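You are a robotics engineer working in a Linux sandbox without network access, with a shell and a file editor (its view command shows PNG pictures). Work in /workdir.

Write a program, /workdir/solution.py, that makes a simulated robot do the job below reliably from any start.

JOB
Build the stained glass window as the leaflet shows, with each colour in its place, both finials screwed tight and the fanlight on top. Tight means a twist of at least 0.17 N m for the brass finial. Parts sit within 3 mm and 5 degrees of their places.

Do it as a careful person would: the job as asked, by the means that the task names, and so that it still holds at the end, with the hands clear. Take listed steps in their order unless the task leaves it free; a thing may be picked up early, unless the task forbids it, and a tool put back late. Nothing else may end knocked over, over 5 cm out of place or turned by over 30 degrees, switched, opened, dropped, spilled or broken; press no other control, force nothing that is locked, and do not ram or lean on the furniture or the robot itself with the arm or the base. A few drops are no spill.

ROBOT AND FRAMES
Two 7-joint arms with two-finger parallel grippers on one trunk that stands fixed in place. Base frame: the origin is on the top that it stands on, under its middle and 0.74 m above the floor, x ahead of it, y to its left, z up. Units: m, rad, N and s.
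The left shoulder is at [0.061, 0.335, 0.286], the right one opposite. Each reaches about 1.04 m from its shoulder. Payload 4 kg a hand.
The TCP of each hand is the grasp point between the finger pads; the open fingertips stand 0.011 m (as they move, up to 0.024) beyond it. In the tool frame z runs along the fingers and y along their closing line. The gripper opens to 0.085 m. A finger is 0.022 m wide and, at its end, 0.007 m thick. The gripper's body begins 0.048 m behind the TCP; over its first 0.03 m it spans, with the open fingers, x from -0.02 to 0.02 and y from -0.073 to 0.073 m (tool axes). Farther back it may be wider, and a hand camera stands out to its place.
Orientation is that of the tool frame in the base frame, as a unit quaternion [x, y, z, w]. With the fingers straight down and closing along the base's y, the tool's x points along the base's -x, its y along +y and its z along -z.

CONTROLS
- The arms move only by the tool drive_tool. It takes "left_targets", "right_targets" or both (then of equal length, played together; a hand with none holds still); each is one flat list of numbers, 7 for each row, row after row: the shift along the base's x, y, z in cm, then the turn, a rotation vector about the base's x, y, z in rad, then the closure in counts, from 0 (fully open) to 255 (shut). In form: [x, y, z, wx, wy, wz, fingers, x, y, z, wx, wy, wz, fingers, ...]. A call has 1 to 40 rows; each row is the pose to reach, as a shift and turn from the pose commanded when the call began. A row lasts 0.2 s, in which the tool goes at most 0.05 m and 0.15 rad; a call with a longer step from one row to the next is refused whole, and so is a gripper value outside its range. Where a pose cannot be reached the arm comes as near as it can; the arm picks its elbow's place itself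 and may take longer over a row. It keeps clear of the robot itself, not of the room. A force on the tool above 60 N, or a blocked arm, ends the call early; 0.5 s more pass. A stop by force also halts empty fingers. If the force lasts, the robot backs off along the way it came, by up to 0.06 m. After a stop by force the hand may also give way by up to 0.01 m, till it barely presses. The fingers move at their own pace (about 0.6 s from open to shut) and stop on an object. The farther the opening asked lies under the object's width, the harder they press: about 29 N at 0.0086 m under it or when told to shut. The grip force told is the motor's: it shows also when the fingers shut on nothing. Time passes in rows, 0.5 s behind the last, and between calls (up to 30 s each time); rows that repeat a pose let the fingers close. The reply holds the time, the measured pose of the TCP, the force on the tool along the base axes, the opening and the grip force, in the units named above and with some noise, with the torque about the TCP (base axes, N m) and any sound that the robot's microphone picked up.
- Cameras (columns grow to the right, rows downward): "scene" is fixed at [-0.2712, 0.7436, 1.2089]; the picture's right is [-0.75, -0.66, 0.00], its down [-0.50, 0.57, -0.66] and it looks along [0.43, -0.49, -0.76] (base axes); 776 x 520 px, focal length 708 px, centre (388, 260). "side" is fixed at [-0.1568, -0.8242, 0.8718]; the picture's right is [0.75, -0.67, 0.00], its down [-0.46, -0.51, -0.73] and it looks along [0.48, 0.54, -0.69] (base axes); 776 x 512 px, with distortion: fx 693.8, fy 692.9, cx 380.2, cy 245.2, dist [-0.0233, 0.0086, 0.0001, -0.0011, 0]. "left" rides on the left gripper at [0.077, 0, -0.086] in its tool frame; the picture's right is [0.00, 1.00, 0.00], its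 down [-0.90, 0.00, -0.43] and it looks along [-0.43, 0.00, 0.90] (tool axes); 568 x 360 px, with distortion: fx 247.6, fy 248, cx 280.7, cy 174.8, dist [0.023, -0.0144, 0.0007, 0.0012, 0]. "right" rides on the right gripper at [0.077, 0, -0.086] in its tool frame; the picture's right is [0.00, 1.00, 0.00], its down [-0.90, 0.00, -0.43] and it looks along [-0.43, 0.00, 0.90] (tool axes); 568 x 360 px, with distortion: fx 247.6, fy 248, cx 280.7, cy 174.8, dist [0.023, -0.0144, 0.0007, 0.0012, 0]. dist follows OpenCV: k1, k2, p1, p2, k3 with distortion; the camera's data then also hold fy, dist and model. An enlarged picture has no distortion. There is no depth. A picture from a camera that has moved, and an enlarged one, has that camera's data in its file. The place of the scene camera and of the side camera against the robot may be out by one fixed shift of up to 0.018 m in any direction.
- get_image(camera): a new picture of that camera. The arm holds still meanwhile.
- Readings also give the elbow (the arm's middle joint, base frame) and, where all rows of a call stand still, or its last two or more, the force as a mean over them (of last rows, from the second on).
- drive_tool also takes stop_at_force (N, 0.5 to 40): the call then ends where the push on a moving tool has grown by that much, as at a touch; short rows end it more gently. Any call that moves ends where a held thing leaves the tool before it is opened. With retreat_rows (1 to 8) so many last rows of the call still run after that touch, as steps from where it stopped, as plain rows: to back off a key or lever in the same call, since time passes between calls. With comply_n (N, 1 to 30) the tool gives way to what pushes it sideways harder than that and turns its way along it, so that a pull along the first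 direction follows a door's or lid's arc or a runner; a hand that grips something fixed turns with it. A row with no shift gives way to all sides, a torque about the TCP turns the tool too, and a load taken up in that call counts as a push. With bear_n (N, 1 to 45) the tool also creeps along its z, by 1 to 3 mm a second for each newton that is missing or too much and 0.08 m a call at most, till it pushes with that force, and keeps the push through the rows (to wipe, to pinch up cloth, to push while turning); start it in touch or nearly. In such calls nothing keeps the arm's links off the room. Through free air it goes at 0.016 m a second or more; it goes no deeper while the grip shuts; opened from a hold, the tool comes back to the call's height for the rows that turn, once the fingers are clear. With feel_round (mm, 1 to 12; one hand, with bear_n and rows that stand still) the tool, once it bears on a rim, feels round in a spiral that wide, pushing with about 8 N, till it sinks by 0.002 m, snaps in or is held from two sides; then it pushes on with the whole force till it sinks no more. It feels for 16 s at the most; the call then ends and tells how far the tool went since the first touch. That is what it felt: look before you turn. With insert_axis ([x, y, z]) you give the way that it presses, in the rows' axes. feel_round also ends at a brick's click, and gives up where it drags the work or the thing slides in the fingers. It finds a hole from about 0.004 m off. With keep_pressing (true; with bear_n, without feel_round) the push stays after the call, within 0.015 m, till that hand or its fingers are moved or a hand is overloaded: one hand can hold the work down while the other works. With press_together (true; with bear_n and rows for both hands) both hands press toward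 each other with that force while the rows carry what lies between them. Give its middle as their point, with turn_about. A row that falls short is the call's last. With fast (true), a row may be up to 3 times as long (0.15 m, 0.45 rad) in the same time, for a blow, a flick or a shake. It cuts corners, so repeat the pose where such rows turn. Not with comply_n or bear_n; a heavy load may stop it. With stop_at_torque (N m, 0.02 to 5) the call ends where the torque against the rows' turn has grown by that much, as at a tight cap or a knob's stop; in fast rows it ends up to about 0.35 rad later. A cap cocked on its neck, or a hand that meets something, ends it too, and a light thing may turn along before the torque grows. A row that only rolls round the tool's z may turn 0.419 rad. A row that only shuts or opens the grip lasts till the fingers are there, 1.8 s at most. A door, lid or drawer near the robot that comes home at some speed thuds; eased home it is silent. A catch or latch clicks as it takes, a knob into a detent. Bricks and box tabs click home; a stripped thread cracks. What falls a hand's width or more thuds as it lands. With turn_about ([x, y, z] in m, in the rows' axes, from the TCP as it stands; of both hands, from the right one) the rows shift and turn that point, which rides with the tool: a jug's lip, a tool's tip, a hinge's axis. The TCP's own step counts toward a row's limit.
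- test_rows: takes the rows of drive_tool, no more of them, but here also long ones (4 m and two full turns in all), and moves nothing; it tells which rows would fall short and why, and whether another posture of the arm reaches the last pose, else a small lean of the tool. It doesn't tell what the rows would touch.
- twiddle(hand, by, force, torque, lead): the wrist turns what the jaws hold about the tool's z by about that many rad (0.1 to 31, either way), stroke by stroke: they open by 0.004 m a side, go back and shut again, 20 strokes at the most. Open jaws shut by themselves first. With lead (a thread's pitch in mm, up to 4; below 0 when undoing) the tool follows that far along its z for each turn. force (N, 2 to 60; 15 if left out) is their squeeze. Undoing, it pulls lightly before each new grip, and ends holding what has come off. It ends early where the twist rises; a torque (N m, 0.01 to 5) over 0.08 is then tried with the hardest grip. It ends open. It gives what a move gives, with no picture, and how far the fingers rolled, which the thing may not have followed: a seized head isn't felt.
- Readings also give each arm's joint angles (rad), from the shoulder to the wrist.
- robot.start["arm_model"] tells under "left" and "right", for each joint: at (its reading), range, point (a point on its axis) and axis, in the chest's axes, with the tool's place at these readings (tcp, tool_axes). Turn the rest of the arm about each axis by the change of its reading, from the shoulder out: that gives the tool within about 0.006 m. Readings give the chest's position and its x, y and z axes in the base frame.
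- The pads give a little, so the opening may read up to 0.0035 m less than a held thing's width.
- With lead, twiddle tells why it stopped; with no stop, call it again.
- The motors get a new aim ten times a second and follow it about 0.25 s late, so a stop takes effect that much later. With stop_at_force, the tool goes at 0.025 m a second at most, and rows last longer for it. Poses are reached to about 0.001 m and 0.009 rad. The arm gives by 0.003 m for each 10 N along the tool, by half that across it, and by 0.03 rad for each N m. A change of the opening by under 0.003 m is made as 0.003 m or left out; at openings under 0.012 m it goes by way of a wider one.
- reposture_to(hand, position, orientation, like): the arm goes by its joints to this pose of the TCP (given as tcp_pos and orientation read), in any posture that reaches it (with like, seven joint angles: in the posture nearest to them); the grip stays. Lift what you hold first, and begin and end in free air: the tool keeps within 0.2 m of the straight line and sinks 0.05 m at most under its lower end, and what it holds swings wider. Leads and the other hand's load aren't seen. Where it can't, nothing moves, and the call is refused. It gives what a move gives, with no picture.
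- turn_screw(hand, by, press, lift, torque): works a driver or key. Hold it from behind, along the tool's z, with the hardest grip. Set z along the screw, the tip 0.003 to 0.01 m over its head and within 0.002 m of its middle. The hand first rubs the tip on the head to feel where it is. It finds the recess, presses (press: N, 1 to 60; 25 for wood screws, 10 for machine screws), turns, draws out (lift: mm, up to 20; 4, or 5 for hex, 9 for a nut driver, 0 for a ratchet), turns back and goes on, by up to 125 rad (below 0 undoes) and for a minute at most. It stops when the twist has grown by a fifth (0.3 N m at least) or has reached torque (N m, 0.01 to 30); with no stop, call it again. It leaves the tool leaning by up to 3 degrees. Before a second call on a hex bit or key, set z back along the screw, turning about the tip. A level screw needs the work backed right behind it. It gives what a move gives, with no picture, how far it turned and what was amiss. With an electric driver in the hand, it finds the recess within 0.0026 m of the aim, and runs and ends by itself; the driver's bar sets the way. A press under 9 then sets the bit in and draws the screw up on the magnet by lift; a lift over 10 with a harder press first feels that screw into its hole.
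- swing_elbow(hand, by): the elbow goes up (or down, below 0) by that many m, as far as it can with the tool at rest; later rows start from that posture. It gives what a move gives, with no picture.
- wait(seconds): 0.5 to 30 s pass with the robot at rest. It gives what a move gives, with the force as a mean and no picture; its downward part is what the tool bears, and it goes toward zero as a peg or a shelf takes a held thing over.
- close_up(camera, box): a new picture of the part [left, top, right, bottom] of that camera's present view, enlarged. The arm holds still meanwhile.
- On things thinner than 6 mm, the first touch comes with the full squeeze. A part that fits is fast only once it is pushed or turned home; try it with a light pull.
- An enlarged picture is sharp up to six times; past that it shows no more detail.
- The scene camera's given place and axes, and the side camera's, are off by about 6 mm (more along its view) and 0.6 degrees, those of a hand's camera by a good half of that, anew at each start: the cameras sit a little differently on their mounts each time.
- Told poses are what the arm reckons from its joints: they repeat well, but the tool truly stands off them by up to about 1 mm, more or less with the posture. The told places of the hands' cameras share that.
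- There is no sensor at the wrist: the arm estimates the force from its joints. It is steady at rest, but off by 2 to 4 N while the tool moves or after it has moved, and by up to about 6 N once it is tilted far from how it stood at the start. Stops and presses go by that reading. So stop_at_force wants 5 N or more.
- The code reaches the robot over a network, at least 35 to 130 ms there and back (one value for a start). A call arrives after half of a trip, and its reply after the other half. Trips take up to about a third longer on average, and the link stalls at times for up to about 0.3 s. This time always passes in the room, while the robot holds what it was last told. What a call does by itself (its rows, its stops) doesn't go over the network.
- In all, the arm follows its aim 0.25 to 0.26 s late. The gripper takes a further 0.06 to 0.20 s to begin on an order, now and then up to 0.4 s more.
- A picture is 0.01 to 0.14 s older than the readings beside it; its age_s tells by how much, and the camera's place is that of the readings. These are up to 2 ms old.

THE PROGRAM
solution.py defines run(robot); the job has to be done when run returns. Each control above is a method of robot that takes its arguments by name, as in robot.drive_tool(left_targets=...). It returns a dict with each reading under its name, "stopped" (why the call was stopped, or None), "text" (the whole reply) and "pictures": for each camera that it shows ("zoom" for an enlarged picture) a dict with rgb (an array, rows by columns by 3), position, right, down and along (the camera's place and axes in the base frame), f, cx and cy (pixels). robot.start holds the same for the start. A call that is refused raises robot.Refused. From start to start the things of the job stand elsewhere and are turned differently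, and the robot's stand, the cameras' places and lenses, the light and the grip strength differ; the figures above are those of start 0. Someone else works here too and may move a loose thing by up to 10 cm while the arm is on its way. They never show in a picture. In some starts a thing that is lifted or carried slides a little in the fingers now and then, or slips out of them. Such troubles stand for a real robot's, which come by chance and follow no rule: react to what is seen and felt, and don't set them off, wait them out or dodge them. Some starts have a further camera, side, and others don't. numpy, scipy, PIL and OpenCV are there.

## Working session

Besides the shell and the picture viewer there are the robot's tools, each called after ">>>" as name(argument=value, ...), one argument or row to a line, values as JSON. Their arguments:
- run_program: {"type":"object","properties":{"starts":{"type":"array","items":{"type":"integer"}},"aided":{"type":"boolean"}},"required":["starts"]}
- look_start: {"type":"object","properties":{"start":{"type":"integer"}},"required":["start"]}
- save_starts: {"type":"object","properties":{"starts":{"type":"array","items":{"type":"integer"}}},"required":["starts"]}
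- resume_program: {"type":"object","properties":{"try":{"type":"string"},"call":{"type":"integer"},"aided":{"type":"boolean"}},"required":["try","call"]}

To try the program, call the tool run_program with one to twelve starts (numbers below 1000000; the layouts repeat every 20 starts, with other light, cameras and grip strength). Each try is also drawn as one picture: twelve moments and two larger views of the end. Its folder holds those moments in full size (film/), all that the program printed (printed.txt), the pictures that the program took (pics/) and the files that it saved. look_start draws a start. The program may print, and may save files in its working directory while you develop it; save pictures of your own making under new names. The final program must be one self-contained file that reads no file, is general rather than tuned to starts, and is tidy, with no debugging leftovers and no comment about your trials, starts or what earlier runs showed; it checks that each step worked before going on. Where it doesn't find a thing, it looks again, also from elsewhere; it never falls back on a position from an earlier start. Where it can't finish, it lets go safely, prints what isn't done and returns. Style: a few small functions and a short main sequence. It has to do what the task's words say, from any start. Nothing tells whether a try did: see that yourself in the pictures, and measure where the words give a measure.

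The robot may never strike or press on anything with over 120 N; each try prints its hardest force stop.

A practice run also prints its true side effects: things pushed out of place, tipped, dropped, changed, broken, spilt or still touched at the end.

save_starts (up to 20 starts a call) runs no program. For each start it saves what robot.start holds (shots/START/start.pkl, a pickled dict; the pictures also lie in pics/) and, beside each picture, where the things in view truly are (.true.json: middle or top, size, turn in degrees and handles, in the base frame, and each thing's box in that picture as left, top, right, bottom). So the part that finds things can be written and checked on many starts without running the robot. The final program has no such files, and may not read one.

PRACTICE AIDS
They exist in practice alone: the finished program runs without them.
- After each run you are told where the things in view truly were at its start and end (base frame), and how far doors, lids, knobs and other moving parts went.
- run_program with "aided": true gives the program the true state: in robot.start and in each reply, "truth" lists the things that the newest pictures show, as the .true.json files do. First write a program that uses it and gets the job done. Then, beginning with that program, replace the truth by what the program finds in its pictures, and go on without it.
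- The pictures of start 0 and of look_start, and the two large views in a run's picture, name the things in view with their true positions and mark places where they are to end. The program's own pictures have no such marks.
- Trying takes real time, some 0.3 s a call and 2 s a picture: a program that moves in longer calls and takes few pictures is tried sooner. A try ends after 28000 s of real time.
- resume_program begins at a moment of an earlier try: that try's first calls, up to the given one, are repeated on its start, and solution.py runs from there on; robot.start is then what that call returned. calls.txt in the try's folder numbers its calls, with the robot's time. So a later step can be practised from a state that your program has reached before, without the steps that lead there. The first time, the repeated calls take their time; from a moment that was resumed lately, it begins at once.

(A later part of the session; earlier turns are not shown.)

```bash
cd /workdir && cat src/5_bench.py src/6_plan.py
```

```text
# ---------------------------------------------------------------- the table

PATTERN = (("red", "blue", "blue", "red"), ("yellow", "green", "green", "yellow"), ("blue", "red", "red", "blue"))
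ROBOT = Shape(lathe((65, 0), (65, 700)), *[lathe((75, 0), (75, 360), y=y) + (60, 0, 0) for y in (-335, 335)], spacing=12)
HOLDERS = {"bar": Shape(box(14, 14, (0, 22)), spacing=8), "pane": Shape(box(8, 40, (0, 18)), spacing=8),
           "fanlight": Shape(box(8, 70, (0, 16)), spacing=8)}


def places(frame):
    """The parts of the finished window, in the leaflet's order."""
    spots = [("bar", PITCH * k, 6, None) for k in (-1, 0, 1)]
    spots += [("pane", PITCH * (k - 1.5), SILL_TOP + 50 * row, colour)
              for row, panes in enumerate(PATTERN) for k, colour in enumerate(panes)]
    spots += [("rail", 0, POST_TOP, None), *[("finial", POST_Y * s, RAIL_TOP, None) for s in (-1, 1)],
              ("fanlight", 0, RAIL_TOP, None)]
    return [Part(kind, shift(0, y, z), frame, colour) for kind, y, z, colour in spots]


class Bench:
    """What is known of the table: the frame, the parts built in, the loose ones and the things around."""

    def __init__(self, robot):
        self.arms = [Arm(robot, name) for name in ("left", "right")]
        self.frame, self.leaflet = Part("frame", np.eye(4)), None
        self.open_places, self.built, self.loose, self.tried = places(self.frame), [], [], []
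        self.fixtures = [Part("robot", np.eye(4), shape=ROBOT), Part("slab", np.eye(4), self.frame)]

    def other(self, arm):
        return self.arms[arm is self.arms[0]]

    def in_sight(self, arm):
        """What may spoil an outline in an arm's pictures."""
        other = self.other(arm)
        return list(filter(None, [self.frame, self.leaflet, *self.built, *self.loose, other.held and hand_at(other.pose, other.width)]))

    def clear(self, arm, bodies, margin, apart_from=None):
        """Whether the bodies all keep a margin from the table and the things on it."""
        things = [thing for thing in self.in_sight(arm) + self.fixtures if thing is not apart_from]
        return all(body.bottom > min(margin, 0.5) and all(separation(body, thing) > margin for thing in things) for body in bodies)

    def accept(self, place):
        """Notes that a place is filled."""
        self.loose = [part for part in self.loose if part is not self.tried[-1].part]
        self.open_places.remove(place)
        self.built.append(place)
        self.tried.clear()

    def use(self, arm):
        """Gets the other arm out of the way, unless it holds something out."""
        if not self.other(arm).held:
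            self.other(arm).park()

    def travel(self, arm, goal, needed=True):
        """Takes a hand, with what it holds, to a pose by the lowest way that is clear; tells whether there is one."""
        def keeps(poses, margin):
            bodies = (body for pose in poses for body in
                      [hand_at(pose, arm.width)] + ([Part(arm.held.kind, pose @ arm.held.local)] if arm.held else []))
            return self.clear(arm, bodies, margin, arm.held)

        margin = next((m for m in (20, 10, 4) if keeps((arm.aim, goal), m + 2)), -2)
        heights = [0, *np.arange(max(arm.aim[2, 3], goal[2, 3]), 470, 30)]
        for upright, height in itertools.product((False, True) if min(-arm.aim[2, 2], -goal[2, 2]) < 0.95 else (False,), heights):
            path = arm.way(arm.aim, goal, height, upright)
            if keeps([pose for a, b in zip([arm.aim] + path, path) for pose in between(a, b, 25, 0.2)], margin) \
                    and arm.reaches(*path):
                arm.follow(*path)
                return True
        if needed and not (arm.park() and self.travel(arm, goal, False)):
            raise Mishap(f"the {arm.name} arm has no clear way")
        return needed


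def sweep(arm, stray):
    """Pictures of an arm's half of the table, from places that stray from the usual ones by so many mm."""
    views, random = [], np.random.default_rng(stray)
    for k, y in enumerate(np.linspace(470 if arm.side > 0 else 570, 30, 9)):
        spot = np.array([(340, 220 if y < 230 else 150, 540)[k % 3], y * arm.side, 390]) + random.uniform(-1, 1, 3) * (stray, stray, 0)
        pose = hand_pose(spot, 180 - 90 * arm.side + random.uniform(-stray, stray) / 2, -15)
        if arm.reaches(pose):
            arm.follow(pose)
            views.append(arm.look())
    arm.park()
    return views


def calibrate(arm, frame, views):
    """Looks at the empty frame from all round, which tells how the hand's camera really sits."""
    arm.follow(hand_pose(frame.pose[:3, 3] + (0, 100 * arm.side, 390), 180 - 90 * arm.side))
    for yaw, x, y in ((90, 100, -50), (90, -80, -50), (180, 40, 0), (270, -80, 50), (270, 100, 50)):
        arm.follow(hand_pose(frame.pose[:3, 3] + (x, y * arm.side, 290), 180 + (yaw - 180) * arm.side))
        views.append(arm.look())
    arm.park()
    own = [view for view in views if view.arm is arm]
    return [fit(frame, own, [], (5, 5, 0.1, 0.02, 0.02, 2), reach=reach, arm=arm) for reach in (9, 4)][-1]


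def find_frame(bench, views):
    """Finds the frame and the leaflet anew."""
    space = Space(views)
    poses = [frame.pose @ turn(z=180 * (frame.pose[0, 0] < 0)) for _ in range(3) for frame in space.candidates("frame", 2)]
    if not poses or best_fit(bench.frame, poses, views, bench.built, (5, 5, 0.1, 0.02, 0.02, 2), reach=12) < 0.2 or \
            not bench.built and min(calibrate(arm, bench.frame, views) for arm in bench.arms) < 0.6:
        raise Mishap("the frame is not found")
    space.explain(bench.frame)
    for drawings in space.candidates("drawings", 1):
        bench.leaflet = Part("leaflet", drawings.pose)


def sits(bench, place, views):
    """Whether the views show a part sitting in a place."""
    seen, others = Part(place.kind, place.local, bench.frame), [bench.frame, *bench.built]
    return fit(seen, views, others, (0.5, 0.5, 3, 1, 1, 0.3), reach=4) > 0.45 and norm(seen.middle - place.middle) < 3


def survey(bench, stray):
    """Looks the table over and brings up to date where the loose parts are."""
    views = [view for arm in bench.arms for view in sweep(arm, stray)]
    if not bench.leaflet or fit(bench.frame, views, bench.built, (3, 3, 0.1, 0.02, 0.02, 1)) < 0.5:
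        find_frame(bench, views)
    if bench.tried and bench.open_places[0].kind != "finial" and sits(bench, bench.open_places[0], views):
        bench.accept(bench.open_places[0])
    known = [bench.frame, bench.leaflet, *bench.built]
    kept = [part for part in bench.loose if part.bearer is None and identify(part, views, known + bench.loose) > 0.6]
    wanted = Counter(place.kind for place in bench.open_places) - Counter(part.kind for part in kept)
    bench.loose = kept + find_parts(views, known + kept, wanted)
    for part in bench.loose:
        if part.kind == "pane":
            part.colour = glass_colour(part, views, bench.loose)
        if part.kind in HOLDERS and part.pose[2, 2] > 0.98 and part.bottom > 2 and not bench.built and part not in kept:
            bench.fixtures.append(Part("holder", shift(z=-part.pose[2, 3]) @ part.pose, shape=HOLDERS[part.kind]))


# ---------------------------------------------------------------- choosing a grip

# contact: where the pads meet the part, as a tool frame in the part's axes; width: the part's, between the pads
Grip = namedtuple("Grip", "contact width")
# hand: the pose that takes the part; held: the part's pose in that hand; goal: the pose that the part is brought to
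Plan = namedtuple("Plan", "arm part grip hand held goal purpose")
SLACK = 16      # by how much the fingers open wider than the part
HOVER = shift(z=-70)


def grips(width, spots, leans, across=np.eye(4)):
    """Grips at (y, z) spots of a part, leaned about the closing line, which is the x axis of across."""
    return [Grip(shift(0, *spot) @ across @ turn(x=lean * sign) @ hand_pose((0, 0, 0), yaw), width)
            for lean in leans for spot in spots for sign in {1, -1 if lean else 1} for yaw in (90, 270)]


SIDEWAYS = (90, 70, 110)
BUILDING = {"bar": grips(18, [(0, 152)], (0, 15)), "pane": grips(6, [(0, 38)], (0, 15, 30, 45)),
            "rail": grips(24, [(y, 15) for y in (0, 30, -30, 60, -60)], (0,)), "finial": grips(24, [(0, 18)], (0,)),
            "fanlight": grips(6, [(y, 68) for y in (0, 25, -25)], (0, 15))}
FALLEN = {"bar": [grip for across in (np.eye(4), turn(z=90)) for grip in grips(18, [(0, 90), (0, 65), (0, 40)], SIDEWAYS, across)],
          "pane": grips(50, [(0, 13)], SIDEWAYS, turn(z=90)), "finial": grips(24, [(0, 18)], SIDEWAYS + (125, 135)),
          "rail": [grip for a in (90, -90) for grip in grips(24, [(65, 12), (-65, 12)], (0, 20), turn(y=a))],
          "fanlight": [grip for a in (90, -90) for grip in grips(74, [(56, 37), (-56, 37)], (0,), turn(y=a))]}
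RAISING = grips(24, [(0, 18)], (35, 45))      # from these a lying finial can be stood up


def take(part, pose, grip):
    """The hand's pose for a grip, and the part's pose in that hand; None where the fingers can't get at it."""
    contact, depth = pose @ grip.contact, 12.0
    if part.bearer is None:
        closing = contact[:3, 1]
        if abs(closing[2]) > 0.6 or contact[2, 2] > -0.5:
            return None
        contact = turned(contact, Rotation.align_vectors([closing * (1, 1, 0)], [closing])[0])
        depth = min(depth, (contact[2, 3] - 11 * abs(contact[2, 0]) - max(part.bottom, 0) - 1) / -contact[2, 2])
    back = shift(z=depth - fingertip(grip.width))
    return (contact @ back, inv(grip.contact @ back)) if depth > 1 else None


def free_spots(bench, arm):
    """Places on the bare table beside the frame."""
    return [carry(bench.frame.pose, (x, y * arm.side, 0)) for x in (130, -120) for y in (60, -30, 130)]


def release_pose(bench, arm, place, grip):
    """The lowest pose over its place to which a pane can be brought; from there it slides down its grooves."""
    for rise in range(0, int(POST_TOP - 20 - place.local[2, 3]), 5):
        hand = place.pose @ shift(z=rise) @ grip.contact @ shift(z=12 - fingertip(grip.width))
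        if bench.clear(arm, [hand_at(hand, grip.width + SLACK)], 1):
            return place.pose @ shift(z=rise)


def held_out(bench, arm, grip, kind):
    """The pose in which one hand offers a part to the other, both leaning toward their own sides."""
    giving, taking = grip.contact[:3, 2], BUILDING[kind][0].contact[:3, 2]
    rotation = Rotation.align_vectors([(0, 0, -1), (0, -arm.side, 0)], [giving + taking, giving - taking])[0]
    meeting = carry(bench.frame.pose, (150, 0, 200))
    return pose_of(meeting, rotation) @ shift(*-BUILDING[kind][0].contact[:3, 3])


def options(bench, arm, place):
    """Grips, each with the pose that the part is then brought to and what for; the most direct ones first."""
    if place.kind == "pane":
        found = [(grip, release_pose(bench, arm, place, grip), "build") for grip in BUILDING["pane"]]
        yield sorted((option for option in found if option[1] is not None), key=lambda option: option[1][2, 3])
    else:
        yield [(grip, place.pose, "build") for grip in BUILDING[place.kind]]
    if place.kind == "finial":
        spots = [shift(*spot) for spot in free_spots(bench, arm)]
        yield [(grip, spot @ turn(z=yaw), "set down") for grip in RAISING for spot in spots for yaw in (0, 90, 180, 270)]
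        yield [(grip, spot @ shift(z=12) @ turn(x=-90 * arm.side), "set down") for grip in FALLEN["finial"] for spot in spots]
    else:
        yield [(grip, held_out(bench, arm, grip, place.kind), "hand over") for grip in FALLEN[place.kind]]


def feasible(bench, plan):
    """Whether the hand has room and reach, both where it takes the part and where it brings it."""
    arm, last, width = plan.arm, plan.goal @ inv(plan.held), min(plan.grip.width + SLACK, 85)
    if not all(map(arm.may_reach, (plan.hand, plan.hand @ HOVER, last))):
        return False
    taking = [hand_at(plan.hand @ shift(z=-back), width) for back in (0, 20, 45, 70)]
    if not bench.clear(arm, taking, 1.5, plan.part) or separation(taking[0], plan.part) < 1:
        return False
    if plan.purpose != "build" and not bench.clear(arm, [hand_at(last, width), hand_at(last @ HOVER, width)], 15, plan.part):
        return False
    bench.use(arm)
    height = max(last[2, 3], plan.hand[2, 3]) + 70
    return arm.reaches(*arm.way(arm.aim, plan.hand @ HOVER, height), plan.hand, *arm.way(plan.hand, last, height), last @ shift(z=-40))


def effort(plan):
    """A measure of how far a plan turns the hand, and how near it takes the wrist to its stops."""
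    last = plan.goal @ inv(plan.held)
    return np.degrees(norm(gap(plan.hand, last)[1])) + sum(4 * max(abs(plan.arm.posture(pose)[2] - 175) - 100, 0) for pose in (plan.hand, last))


def plans(bench, place, parts):
    """The feasible ways of bringing one of the parts nearer to a place, the best first."""
    stages = {arm: options(bench, arm, place) for arm in bench.arms if not arm.held}
    arms = sorted(stages, key=lambda arm: -arm.side * np.mean([part.middle[1] for part in parts]))
    for _ in range(3):
        for arm in arms:
            for (grip, goal, purpose), part in itertools.product(next(stages[arm], []), parts):
                taken = filter(None, (take(part, pose, grip) for pose in twins(part, 30)))
                found = sorted((Plan(arm, part, grip, hand, held, goal, purpose) for hand, held in taken), key=effort)
                yield from (plan for plan in found if feasible(bench, plan))


def first_plan(bench, place, parts):
    """The best plan; a grip that has gone wrong twice is used only if there is no other."""
    fallback = None
    for plan in plans(bench, place, parts) if parts else ():
        if sum(old.grip is plan.grip and old.arm is plan.arm for old in bench.tried) < 2:
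            return plan
        fallback = fallback or plan
    if not fallback:
        raise Mishap(f"no {place} is found within reach")
    return fallback
```

```bash
cd /workdir && cat src/7_act.py exp/hooks.py exp/full.py
```

```text
# ---------------------------------------------------------------- handling parts

ENTRY = {"bar": SILL_TOP, "pane": POST_TOP, "rail": 206, "finial": 206, "fanlight": 204}      # where a part meets its place
ENGAGED = {"bar": 12, "pane": 15, "rail": 21, "finial": 2.5, "fanlight": 5}      # by how much it has to go on from there
# How freely a part's pose between the pads is fitted, in mm and degrees. The camera can't tell how low the fanlight hangs.
PLAY = {"bar": (0.3, 0.4, 6, 0.15, 0.2, 0.3), "pane": (0.3, 0.7, 6, 0.7, 0.3, 0.3), "finial": (0.3, 0.7, 6, 2, 0.3, 0.3),
        "rail": (0.02, 0.02, 6, 0.02, 0.02, 0.02), "slot": (2, 4, 1, 0.02, 0.02, 0.02), "fanlight": (0.3, 1, 0.02, 0.02, 0.1, 0.1)}
NUDGES = [(0, 0), (0, 1), (0, -1), (1, 0), (-1, 0), (0, 2), (0, -2)]


def look_round(bench, plan):
    """Pictures of a part from both sides and from where the hand sets out to take it."""
    arm, hover, views = plan.arm, plan.hand @ HOVER, []
    arm.open(min(plan.grip.width + SLACK, 85))
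    out = max(carry(inv(hover) @ plan.part.pose, plan.part.shape.corners)[:, 0].max() - 55, 0)      # to see a long part's end
    beside = (hover @ shift(x, y, -z) for x, y in ((out, 90), (0, -90), (out, -90), (60 + out, 0), (-60, 0)) for z in (25, 80))
    beside = (pose for pose in beside if arm.may_reach(pose) and bench.clear(arm, [hand_at(pose, arm.width)], 12))
    for pose in beside:
        if len(views) < 2 and all(norm(view.told[:3, 3] - carry(pose, (77, 0, -86))) > 70 for view in views) and bench.travel(arm, pose, False):
            views.append(arm.look())
    bench.travel(arm, hover)
    return views + [arm.look()]


def inspect(bench, place, parts):
    """Picks out a part for a place and makes sure of where and what it is; returns the plan for it."""
    plan, views = first_plan(bench, place, parts), []
    part = plan.part
    try:
        for _ in range(3):
            views += look_round(bench, plan)
            quality = identify(part, views, bench.in_sight(plan.arm))
            if quality < 0.4:
                break
            before, plan = plan, first_plan(bench, place, [part])
            way, spin = gap(before.hand, plan.hand)
            if norm(way) < 10 and norm(spin) < 0.15:
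                break
    finally:
        bench.tried.append(plan)
    if quality < 0.55:
        raise Mishap(f"the {part} is not where it was")
    if part.colour and glass_colour(part, views, bench.loose) not in (part.colour, None):
        raise Mishap(f"the {part} is of another colour")
    return plan


def release(arm):
    """Opens the fingers and draws them back."""
    part, arm.held = arm.held, None
    if part.bearer is arm:
        part.put(part.pose, None)
    arm.open(min(arm.width + SLACK, 85))
    arm.move(arm.aim @ HOVER)


def pick(bench, plan, lift):
    """Grips a part and lifts it by so much, or takes it over from the other hand."""
    arm, part, width = plan.arm, plan.part, plan.grip.width
    arm.open(min(width + SLACK, 85))
    bench.travel(arm, plan.hand @ HOVER)
    low = hand_at(plan.hand, width).bottom < part.bottom + 2
    if arm.touch(plan.hand) and norm(gap(arm.pose, plan.hand)[0]) > 6:
        raise Mishap(f"the fingers can't get round the {part}")
    if low and arm.touch(shift(z=-8) @ plan.hand):      # feel for the ground, and leave room for the closing fingers
        arm.follow(shift(z=1 + fingertip(width) - fingertip(arm.width)) @ arm.aim)
    arm.open(0)
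    if abs(arm.width - width) > 4.5:
        raise Mishap(f"the fingers missed the {part}")
    giver, off = part.bearer, carry(inv(plan.hand), arm.pose[:3, 3]) * (1, 0, 1)
    part.bearer, part.local, arm.held = arm, shift(*-off) @ plan.held, part
    part.home = None if giver else part.pose
    if giver:
        release(giver)
        giver.park()
    else:
        arm.follow(shift(z=lift) @ arm.aim)


def see_held(bench, arm, view):
    """Measures how a part sits in the hand; it may have slid down in the fingers."""
    part, slot = arm.held, Part("slot", arm.held.local, arm)
    if part.kind == "rail" and fit(slot, [view], [], PLAY["slot"], reach=7) > 0.5:
        part.local = slot.local
    pads = carry(inv(part.local), (0, 0, fingertip(arm.width) - 12))
    poses = [shift(z=-slide) @ part.pose for slide in ((0,) if part.kind == "fanlight" else (0, 5, 10, 15))]
    return best_fit(part, poses, [view], bench.in_sight(arm), PLAY[part.kind], pivot=pads, reach=4)


def set_down(bench, arm, goal):
    """Lowers the held part until it stands, and lets go."""
    bench.travel(arm, shift(z=40) @ goal @ inv(arm.held.local))
    arm.touch(shift(z=-4) @ goal @ inv(arm.held.local))
    release(arm)


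def look_at_window(bench, arm, hand):
    """Takes a picture from beside the window, abreast of a pose of the hand, and measures the frame in it."""
    aside = bench.frame.pose[:3, 0] * (-100 if bench.frame.pose[0, 3] > 330 else 100)
    bench.travel(arm, shift(*aside) @ hand)
    view = arm.look()
    if fit(bench.frame, [view], bench.in_sight(arm), (1.5, 0.3, 0.2, 0.02, 0.02, 0.2), reach=4) < 0.4:
        raise Mishap("the frame is not where it was")
    return view


def leaning(bench, place, view):
    """How far the mouth of a pane's place is off, as the bars beside it lean."""
    off = np.zeros(3)
    for bar in bench.built:
        if place.kind == "pane" and bar.kind == "bar" and abs(bar.local[1, 3] - place.local[1, 3]) < PITCH:
            seen = Part("bar", bar.local, bench.frame)
            fit(seen, [view], [thing for thing in bench.in_sight(view.arm) if thing is not bar],
                (0.1, 0.1, 0.1, 1, 1, 0.1), pivot=(0, 0, 15), reach=4)
            off += carry(seen.local - bar.local, (0, 0, 174)) * (0.5, 0.5, 0)
    return off


def sound(bench, arm, hand):
    """Touches the fanlight down on the rim of its slot, which tells how low it hangs."""
    arm.follow(hand(6, 0, ENTRY["fanlight"] + 28))
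    if arm.touch(hand(6, 0, ENTRY["fanlight"] - 5)):
        arm.held.put(shift(z=ENTRY["fanlight"] - 0.5 - arm.held.pose[2, 3]) @ arm.held.pose, arm)
    arm.follow(shift(z=10) @ arm.aim)


def lower_in(bench, arm, place, goal, nudge):
    """Measures, then feels the held part into its place; tells whether it went in."""
    def hand(x, y, z):
        return bench.frame.pose @ shift(x, place.local[1, 3] + y, z) @ inv(arm.held.local)

    entry, final = ENTRY[place.kind], (inv(bench.frame.pose) @ goal)[2, 3]
    view = look_at_window(bench, arm, hand(0, 0, entry + 30))
    if see_held(bench, arm, view) < 0.4:
        raise Mishap(f"the {place} sits askew in the fingers")
    x, y, _ = leaning(bench, place, view)
    if place.kind == "fanlight":
        sound(bench, arm, hand)
    else:
        arm.follow(hand(x, y, entry + 28))
    for dx, dy in np.array(NUDGES) * nudge:
        arm.follow(hand(x + dx, y + dy, entry + 8))
        if place.kind != "pane":
            arm.touch(hand(x + dx, y + dy, final - 12))
        elif not arm.touch(hand(x + dx, y + dy, max(final, entry - 30))):
            arm.touch(hand(0, 0, final))
        if (inv(bench.frame.pose) @ arm.held.pose)[2, 3] < entry - ENGAGED[place.kind]:
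            return True
        arm.follow(shift(z=8) @ arm.aim)
    arm.follow(hand(x, y, entry + 30))
    return False


def screw_on(arm):
    """Turns the held finial down its stud; tells whether it came tight."""
    for _ in range(7):
        reply = arm.read(arm.robot.twiddle(hand=arm.name, by=31, force=15, torque=0.25, lead=1.0))
        arm.aim, why = arm.pose, reply["stopped"] or ""
        if "torque asked for" in why or "nothing" in why:
            break
    return "torque asked for" in why


def is_filled(bench, arm, place):
    """Looks whether a part sits in a place."""
    hand = hand_pose(carry(bench.frame.pose, (0, place.local[1, 3], 320 if place.kind in ("finial", "fanlight") else 260)), 90)
    hand = min((hand, turned(hand, Rotation.from_euler("z", np.pi))), key=lambda pose: norm(gap(arm.aim, pose)[1]))
    return sits(bench, place, [look_at_window(bench, arm, hand)])


def install(bench, plan, place):
    """Takes a part to its place and makes sure that it sits there."""
    arm = plan.arm
    on_stud = place.kind == "finial" and norm(plan.part.middle - place.middle) < 12
    pick(bench, plan, 0 if on_stud else 40)
    if not on_stud and not any(lower_in(bench, arm, place, plan.goal, nudge) for nudge in (1.5, 2.2, 1.0)):
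        raise Mishap(f"the {place} does not go in")
    fast = place.kind != "finial" or screw_on(arm)
    release(arm)
    if not (fast and is_filled(bench, arm, place)):
        raise Mishap(f"the {place} does not sit in its place")
    bench.accept(place)


def advance(bench, place):
    """One pick and place toward filling a place."""
    parts = [part for part in bench.loose if str(part) == str(place)]
    parts = [part for part in parts if part.bearer or norm(part.middle - place.middle) < 12] or parts
    plan = inspect(bench, place, parts)
    if plan.purpose == "build":
        return install(bench, plan, place)
    pick(bench, plan, 40)
    if plan.purpose == "set down":
        set_down(bench, plan.arm, plan.goal)
    else:
        bench.travel(plan.arm, plan.goal @ inv(plan.held))


def put_away(bench, arm):
    """Sets the held part back where it was taken from, or else on a free spot."""
    part = arm.held
    goals = [shift(*spot - (*part.middle[:2], part.bottom)) @ part.pose for spot in free_spots(bench, arm)]
    for goal in goals if part.home is None else [part.home] + goals:
        with contextlib.suppress(Mishap):
            return set_down(bench, arm, goal)
        if arm.width < 2:
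            return None
    raise Mishap(f"there is no room to put the {part} down")


def let_go(bench):
    """Puts down whatever the hands hold, and takes them away."""
    for arm in sorted(bench.arms, key=lambda arm: bool(arm.held)):
        if arm.held and arm.width > 2:
            put_away(bench, arm)
        arm.held = None
        arm.open(max(arm.width, 22))
        arm.park()
        arm.open(85)


def build(robot):
    bench, mishaps, stale = Bench(robot), 0, True
    while bench.open_places and mishaps < 25 and len(bench.tried) < 15:
        try:
            if stale:
                let_go(bench)
                survey(bench, 40 * bool(mishaps) + mishaps)
                stale = False
            else:
                advance(bench, bench.open_places[0])
        except (Mishap, robot.Refused) as mishap:
            print(mishap)
            stale, mishaps = True, mishaps + 1
    with contextlib.suppress(Mishap, robot.Refused):
        let_go(bench)
    print("Not done: " + ", ".join(map(str, bench.open_places)) if bench.open_places else "The window is built.")

# ======================= dev hooks =======================
import pickle, time, traceback
np.set_printoptions(precision=2, suppress=True, linewidth=200)
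LOG, STATE = [], dict(tag="", truth=None, time=0, calls=0, bench=None, seen={})
def six(T): return np.r_[T[:3,3], Rotation.from_matrix(T[:3,:3]).as_rotvec(degrees=True)]
def say(*a): print("#%d t=%.0f" % (STATE["calls"], STATE["time"]), *a)
class Spy:
    def __init__(s, robot): s._r = robot; s.start = robot.start; s.Refused = robot.Refused
    def __getattr__(s, name):
        f = getattr(s._r, name)
        def call(**kw):
            STATE["calls"] += 1
            try: r = f(**kw)
            except s.Refused as e:
                say("   REFUSED", name, str(e)[:200]); raise
            if "time" in r: STATE["time"] = r["time"]
            if r.get("truth"): STATE["truth"] = r["truth"]
            if name != "test_rows":
                extra = [l for l in r["text"].split("\n") if l.startswith("heard") or "out of reach" in l]
                if name == "twiddle": extra = [r["text"].split("\n")[0], r[kw["hand"] + "_tcp_pos"].__repr__()]
                if r.get("stopped") or extra: say("   ", name, (r.get("stopped") or "")[:70], [e[:260] for e in extra])
            elif "every row is in reach" not in r["text"]: say("    unreachable:", r["text"][:110].replace("\n", " "))
            return r
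        return call
def scene(b): return [(p.kind, p.pose, p.colour, getattr(p.bearer, "name", None) or getattr(p.bearer, "kind", None), p.local) for p in [b.frame, b.leaflet, *b.built, *b.loose] if p] if b else []
OUT = open("log.pks", "wb")
def flush():
    if LOG and LOG[-1]: pickle.dump(LOG[-1], OUT); OUT.flush(); LOG[-1] = None
_view_init = View.__init__
def _logged(self, picture, arm):
    _view_init(self, picture, arm); self.index = len(LOG)
    flush()
    LOG.append(dict(tag=STATE["tag"], hand=arm.name, pose=arm.pose, width=arm.width, pic=picture, error=arm.camera_error, truth=STATE["truth"], call=STATE["calls"], time=STATE["time"], before=scene(STATE["bench"])))
View.__init__ = _logged
_bench_init = Bench.__init__
def _bi(self, robot): _bench_init(self, robot); STATE["bench"] = self
Bench.__init__ = _bi
def wrap(name, before=None, after=None, tag=False):
    f = globals()[name]
    def g(*a, **k):
        old = STATE["tag"]
        if tag: STATE["tag"] = name
        memo = before(*a, **k) if before else None
        try: r = f(*a, **k)
        finally:
            STATE["tag"] = old
            if tag and LOG and LOG[-1]: LOG[-1].setdefault("after", scene(STATE["bench"]))
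        if after: after(r, memo, *a, **k)
        return r
    globals()[name] = g
def true_off(part):
    c = [(norm(np.array(t["centre"]) * 1000 - part.middle), t) for t in STATE["truth"] or [] if part.kind in t["name"]]
    if not c: return ""
    d, t = min(c, key=lambda e: e[0])
    return "true-est %s tilt %s" % (np.array(t["centre"]) * 1000 - part.middle, t.get("tilt")) if d < 40 else "no truth near"
QUAL = []
wrap("fit", after=lambda r, m, part, *a, **k: QUAL.append(round(float(r), 2)))
wrap("identify", after=lambda r, m, p, *a: setattr(p, "quality", float(r)))
wrap("sits", after=lambda r, m, b, p, v: len(v) > 1 and say("sits in survey", p, r, QUAL[-1]))
wrap("sweep", tag=True); wrap("calibrate", tag=True, after=lambda r, m, arm, frame, v: say("calibrated", arm.name, round(r, 2), six(arm.camera_error), six(frame.pose)))
def _surveyed(r, m, b, stray):
    say("survey: frame", six(b.frame.pose)[[0, 1, 5]], "leaflet", six(b.leaflet.pose)[[0, 1, 5]], len(b.loose), "loose of", len(b.open_places), "pic", len(LOG) - 1)
    for p in b.loose:
        if p.kind not in ("pane", "bar") or p.pose[2, 2] < .99 or getattr(p, "quality", 1) < .6: say("    ", p, p.middle.round(), "up", p.pose[:3, 2], round(getattr(p, "quality", 0), 2), true_off(p))
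wrap("survey", after=_surveyed, tag=True)
wrap("advance", before=lambda b, place: say("==== place", place, place.local[1:3, 3]))
wrap("look_round", tag=True)
def _ident(r, m, part, views, others):
    if STATE["tag"] == "inspect":
        say("inspected", part, "q", round(r, 2), "moved", (part.middle - m[0]).round(1), "turned", round(angle(m[1][:3, 2], part.pose[:3, 2])), round(angle(m[1][:3, 0], part.pose[:3, 0])), "up", part.pose[:3, 2], true_off(part), "pics", views[0].index, views[-1].index)
        LOG[-1]["after"] = scene(STATE["bench"])
wrap("identify", before=lambda p, *a: (p.middle, p.pose), after=_ident)
wrap("inspect", tag=True)
wrap("pick", tag=True, before=lambda b, p, lift: say("pick", p.arm.name, p.part, p.part.middle.round(), p.purpose, "approach", p.hand[:3, 2], "cam", p.hand[:3, 0], "goal", p.goal[:3, 3].round()), after=lambda r, m, b, p, lift: say("picked w=%.1f" % p.arm.width))
wrap("look_at_window", before=lambda b, arm, hand: b.frame.pose, after=lambda r, m, b, arm, hand: say("   frame q", QUAL[-1], "moved", six(inv(m) @ b.frame.pose)[[0, 1, 2, 5]], "pic", r.index))
wrap("see_held", before=lambda b, arm, v: arm.held.local, after=lambda r, m, b, arm, v: say("   held q", round(r, 2), "moved", six(inv(m) @ arm.held.local), true_off(arm.held)))
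wrap("leaning", after=lambda r, m, b, place, v: place.kind == "pane" and say("   lean", r[:2]))
wrap("lower_in", tag=True, after=lambda r, m, b, arm, place, *a: say("   in" if r else "   NOT IN", (inv(place.pose) @ arm.held.pose)[:3, 3]))
wrap("is_filled", tag=True, after=lambda r, m, b, arm, place: say("   filled" if r else "   NOT FILLED", "q", QUAL[-1], true_off(place)))
wrap("set_down", tag=True, before=lambda b, arm, goal: say("set down", arm.held, six(goal)))
wrap("sound", before=lambda b, arm, *a: arm.held.local, after=lambda r, m, b, arm, *a: say("   sounded", six(inv(m) @ arm.held.local)[:3]))
wrap("screw_on", after=lambda r, m, *a: say("   screwed", r))
def dump():
    flush(); print("peak MB", __import__("resource").getrusage(0).ru_maxrss // 1024, "cpu", round(time.process_time())); print("\n" * 3000)
class Enough(BaseException): pass
def _limit(b):
    STATE["n"] = STATE.get("n", 0) + 1
    if STATE["n"] > LIMIT: raise Enough
wrap("let_go", before=_limit)
def run(robot):
    t = time.time()
    try: build(Spy(robot))
    except Enough: print("ENOUGH")
    except Exception: traceback.print_exc(file=__import__("sys").stdout)
    finally: print("real", round(time.time() - t)); dump()
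LIMIT = 3
LIMIT = 12
```

```bash
cd /workdir && ls runs | tail -20; ls runs/020_start8 runs/020_start8/film; cat sm pr mk py see.py; cat dev.py; df -h . | tail -1; nproc; free -g
```

```text
016_start9
017_start1
017_start2
017_start4
017_start5
017_start7
017_start8
018_start1
018_start11
018_start2
018_start4
018_start5
018_start8
019_start4
020_start1
020_start2
020_start4
020_start5
020_start7
020_start8
runs/020_start8:
calls.txt
film
film.png
log.pks
pics
printed.txt
solution.py

runs/020_start8/film:
00_0s.png
01_56s.png
02_92s.png
03_190s.png
04_269s.png
05_426s.png
06_588s.png
07_849s.png
08_994s.png
09_1228s.png
10_1456s.png
11_1804s.png
#!/usr/bin/env python3
# sm RUN [context]: compact summary of runs
import sys,glob,re
n=int(sys.argv[2]) if len(sys.argv)>2 else 2
for d in sorted(glob.glob(f'/workdir/runs/{sys.argv[1]}*'),key=lambda d:(d.split('_')[0],int(d.split('start')[-1].split('_')[0]))):
    L=[l.rstrip() for l in open(d+'/printed.txt') if l.strip()]
    said={};seq=[];out=[];last=0;keep=[]
    for l in L:
        m=re.match(r'#(\d+) t=(\d+) +(.*)',l)
        if not m:
            if l.startswith(('real','peak')): seq.append(l.replace('peak MB','MB')); continue
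            if l.startswith('The window'): seq.append('BUILT'); continue
            said[l]=said.get(l,0)+1
            if said[l]>2: keep=[]; seq.append('!'); continue
            out+=['      '+k[:175] for k in keep[-n:] if n]+['   !! '+l[:200]]; keep=[]; seq.append('!'); continue
        c,t,s=int(m[1]),m[2],m[3]
        if not re.match(r'frame q|unreachable|drive_tool stopped in row \d+ \(\w+ hand\): the force|twiddle  ',s): keep.append(re.sub(' +',' ',l))
        if s.startswith('held q'):
            last=c; v=[float(x) for x in re.search(r'\[(.*?)\]',s)[1].split()]
            if abs(v[2])>4: seq.append('s%.0f'%-v[2])
        if s.startswith('sounded'): last=c; seq.append('snd'+re.search(r'\[(.*?)\]',s)[1].split()[2])
        if s.startswith('pick '): kind=re.search('bar|pane|rail|finial|fanlight',s)[0][:2]; seq+=[kind+':'+p for p in('set down','hand over') if p in s]
        if s.startswith('in '): k=(c-last-2)//3; seq.append(kind+(str(k) if k>0 else ''))
        if s.startswith('NOT IN'): seq.append(kind+'X')
    print(d.split('/')[-1],'t='+t,' '.join(seq)); 
    for o in out: print(o)
#!/bin/bash
# pr RUN [grep -v pattern]
for d in /workdir/runs/$1*; do echo "--- $d"; grep -v '^$' $d/printed.txt | grep -v "${2:-^$}" | cut -c1-${W:-200}; done
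#!/bin/bash
cd /workdir; cat src/*.py exp/hooks.py exp/$1.py > solution.py; python3 -m py_compile solution.py
#!/bin/bash
cd /workdir; rm -f tmp/a.png; OMP_NUM_THREADS=1 OPENBLAS_NUM_THREADS=1 PYTHONPATH=/workdir:$PYTHONPATH exec python3 "$@"
# see.py RUN idx... [k=2] [cols=2] [kind=rail]
import sys
from dev import *
opt=dict(a.split('=') for a in sys.argv[2:] if '=' in a)
V,A=runviews(sys.argv[1]); ims=[]
for a in sys.argv[2:]:
    if '=' in a: continue
    v=V[int(a)]; w=next((u for u in V[int(a):] if 'after' in u.entry),v)
    P=scene_of(w if opt.get('when','after')=='after' else v,opt.get('when','after'))
    P=[p for p in P if p.kind!='leaflet']
    crop=None
    if 'kind' in opt:
        c=[p for p in P if p.kind==opt['kind']]; crop=min(c,key=lambda p:norm(p.middle-v.tool[:3,3]))
    ims.append(overlay(v,P if opt.get('draw','1')=='1' else [],k=float(opt.get('k',1.5)),crop=crop,text=f'{a} {v.tag} {v.arm.name}'))
sheet(ims,int(opt.get('cols',2)))
# offline helpers
import pickle,glob,numpy as np,cv2,types
np.set_printoptions(precision=2,suppress=True,linewidth=200)
src=''.join(open(f).read() for f in sorted(glob.glob('/workdir/src/*.py')))
exec(compile(src,'sol','exec'))
class FakeArm:
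    def __init__(s,name): s.name=name; s.camera_error=np.eye(4)
def oldviews(run,arms=None):
    arms=arms or {n:FakeArm(n) for n in('left','right')}; V=[]
    for e in pickle.load(open(f'/workdir/runs/{run}/log.pkl','rb')):
        if e.get('hand') not in arms or 'pic' not in e: V.append(None); continue
        a=arms[e['hand']]
        if 'pose' in e: a.pose=e['pose']; a.width=e['width']
        else: a.pose=pose_of(e['p']*1000,Rotation.from_matrix(e['R'])); a.width=e['w']*1000
        v=View(e['pic'],a); v.tag=e['tag']; v.entry=e; v.tool=a.pose; V.append(v)
    return V,arms
def overlay(v,parts,others=None,k=2,crop=None,mask=True,text=''):
    im=(255*(np.clip(v.rgb[:,:,::-1],0,255)/255.)**0.7).astype(np.uint8)
    im=cv2.resize(im,None,fx=k,fy=k,interpolation=cv2.INTER_CUBIC)
    if mask:
        cs,_=cv2.findContours(cv2.resize(v.masked,None,fx=k,fy=k,interpolation=cv2.INTER_NEAREST),cv2.RETR_LIST,cv2.CHAIN_APPROX_SIMPLE); cv2.drawContours(im,cs,-1,(255,128,0),1)
    for p in parts:
        off,pts,_,sc=misfits(v,p,v.hidden(p,parts if others is None else others),1.5)
        if not len(pts): continue
        for (x,y),o,s in zip(v.project(pts)[0],off,sc):
            cv2.circle(im,(int(((x+.5)*k-.5)*8),int(((y+.5)*k-.5)*8)),8,(0,255,0) if abs(o)<.5+.7/s else (255,0,255),-1,cv2.LINE_AA,3)
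    if crop is not None:
        c=(v.project(carry(crop.pose,crop.shape.corners))[0]+.5)*k; lo=np.maximum(c.min(0)-20,0).astype(int); hi=np.maximum(c.max(0)+20,lo+5).astype(int)
        im=im[lo[1]:hi[1],lo[0]:hi[0]].copy()
    if text and im.size: cv2.putText(im,text,(4,14),0,.5,(0,255,255),1)
    return im
def sheet(ims,cols,out='/workdir/tmp/a.png',size=None):
    ims=[i for i in ims if i.size]
    if size: ims=[cv2.resize(i,None,fx=min(size[0]/i.shape[1],size[1]/i.shape[0]),fy=min(size[0]/i.shape[1],size[1]/i.shape[0]),interpolation=cv2.INTER_AREA) for i in ims]
    H=max(i.shape[0] for i in ims);W=max(i.shape[1] for i in ims)
    M=np.zeros(((len(ims)+cols-1)//cols*H,cols*W,3),np.uint8)
    for n,i in enumerate(ims): M[n//cols*H:n//cols*H+i.shape[0],n%cols*W:n%cols*W+i.shape[1]]=i
    cv2.imwrite(out,M)
def six(T): return np.r_[T[:3,3],Rotation.from_matrix(T[:3,:3]).as_rotvec(degrees=True)]
def load(run):
    V,A=oldviews(run); P,E=pickle.load(open(f'/workdir/runs/{run}/found.pkl','rb'))
    for n in A: A[n].camera_error=E[n]
    return [v for v in V if v],A,[Part(k,p) for k,p in P]
def readlog(run):
    f=open(sorted(glob.glob(f'/workdir/runs/{run}/log.pk?')+glob.glob(f'/workdir/runs/{run}_*/log.pk?'))[0],'rb'); L=[]
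    if f.name.endswith('pkl'): return pickle.load(f)
    while True:
        try: L.append(pickle.load(f))
        except Exception: return L
def runviews(run):
    L=readlog(run); V=[]; arms={n:FakeArm(n) for n in('left','right')}
    for e in L:
        a=arms[e['hand']]; a.pose=e['pose']; a.width=e['width']; a.camera_error=e['error']
        v=View(e['pic'],a); v.tag=e['tag']; v.entry=e; v.tool=a.pose; v.index=len(V); V.append(v)
    return V,arms
def scene_of(v,key='after'):
    s=v.entry.get(key) or v.entry['before']
    return [Part(k,p,None,c) for k,p,c,b,l in s]
def load2(run):
    V,A=runviews(run); P,E=pickle.load(open(glob.glob(f'/workdir/runs/{run}*')[0]+'/found.pkl','rb'))
    for n in A: A[n].camera_error=E[n]
    return V,A,[Part(k,p) for k,p in P]
class FakeRobot:
    class Refused(Exception): pass
    start={f'{n}_{k}':v for n in('left','right') for k,v in dict(tcp_pos=[.3,.62*(1 if n=='left' else -1),.43],orientation=[1,0,0,0],grip_width=.085).items()}
    def test_rows(s,**k): return dict(text='every row is in reach')
def bench_of(entry,key='before',filled=None):
    b=Bench(FakeRobot()); S=entry[key]
    b.frame.local=S[0][1]; b.leaflet=Part('leaflet',S[1][1])
    for k,p,c,bearer,l in S[2:]:
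        if bearer=='frame': b.built.append(Part(k,l,b.frame,c))
        else: b.loose.append(Part(k,p,None,c))
    for a in b.arms:
        a.pose=a.aim=a.rest; a.park=lambda:True
        if a.name==entry['hand']: a.pose=a.aim=entry['pose']; a.width=entry['width']
    return b
/dev/vda        252G  6.1G   76G   8% /
2
               total        used        free      shared  buff/cache   available
Mem:               3           0           3           0           0           3
Swap:              0           0           0
```

View /workdir/runs/020_start8/film.png

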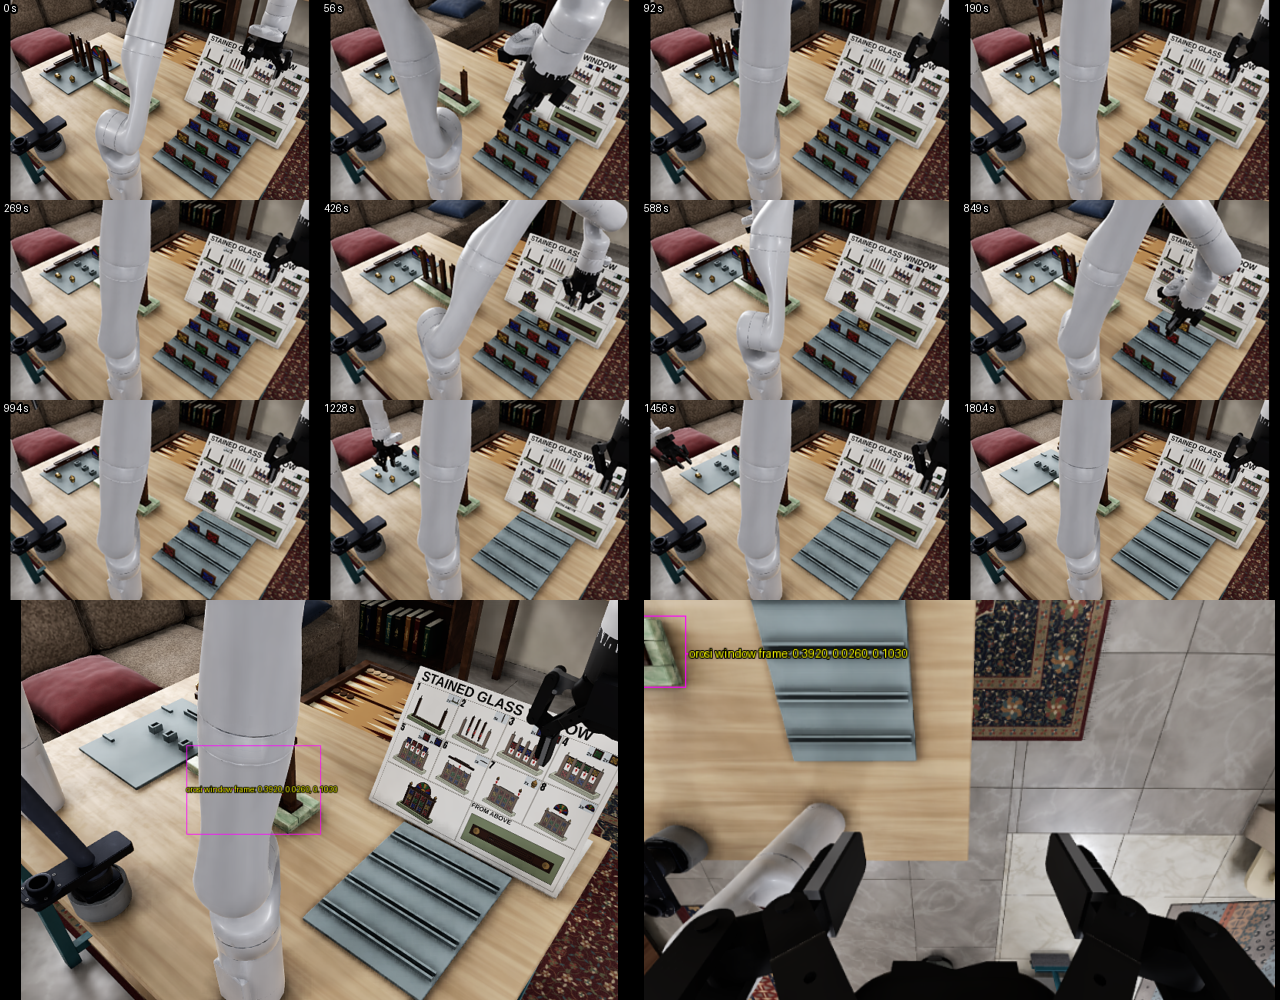

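```bash
cd /workdir && ./sm 020 0; tail -5 runs/020_start8/calls.txt | cut -c1-200
```

```text
020_start1 t=1701 s7 ba ba ba pa pa pa pa pa pa pa pa pa pa pa pa ra:hand over ! ra:hand over ! ra:hand over ra2 fi:set down fi:set down fi1 fi:set down fi:set down fi2 snd-1.78 fa BUILT real 2955 MB 262 cpu 205
   !! the fingers can't get round the rail
   !! the fingers can't get round the rail
020_start2 t=2206 ba ba ba3 pa pa pa ! pa pa pa pa pa pa pa pa pa ra4 fi:set down fi:set down fi fi:set down fi:set down fi1 snd-1.32 fa ! ! ! ! ! ! ! ! ! ! ! ! real 3406 MB 276 cpu 227
   !! the blue pane does not sit in its place
   !! the fanlight does not sit in its place
   !! no fanlight is found within reach
   !! no fanlight is found within reach
   !! ENOUGH
020_start4 t=1925 ba ba s9 ba1 pa pa pa pa pa pa ! ! pa pa pa pa pa pa raX ra3 ! ! ! ! ! ! ! fi:set down fi ! ! ! ! real 3041 MB 257 cpu 263
   !! the green pane sits askew in the fingers
   !! the green pane sits askew in the fingers
   !! the left arm has no clear way
   !! the left arm has no clear way
   !! ENOUGH
020_start5 t=2282 ba s6 ba ba pa pa pa pa pa pa pa pa pa pa pa pa ra1 fi1 fi:set down ! fi:set down ! fi:set down ! fi:set down ! fi:set down ! fi:set down ! fi:set down ! fi:set down ! fi:set down ! fi:set down ! fi:set down ! fi:set down ! ! real 3876 MB 264 cpu 368
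   !! the fingers can't get round the finial
   !! the fingers can't get round the finial
   !! ENOUGH
020_start7 t=1489 ba ba s7 ba pa pa pa pa pa ! pa pa ! ! s8 pa pa pa ! ! ! ! ! ! ! ! ! ! real 2259 MB 269 cpu 284
   !! the green pane sits askew in the fingers
   !! the right arm was held up on its way
   !! the yellow pane sits askew in the fingers
   !! no red pane is found within reach
   !! no red pane is found within reach
   !! ENOUGH
020_start8 t=1795 ba s7 ba s12 ba ! pa pa pa pa pa pa ! ! pa pa ! pa pa pa pa ra fi fi:set down fi snd0.07 fa BUILT real 3298 MB 262 cpu 255
   !! the red pane sits askew in the fingers
   !! the green pane sits askew in the fingers
   !! the green pane sits askew in the fingers
   !! the blue pane sits askew in the fingers
1610 1797.3 s drive_tool
1611 1801.1 s reposture_to
1612 1802.5 s drive_tool
1613 1803.3 s drive_tool
1614 1804.5 s drive_tool
```

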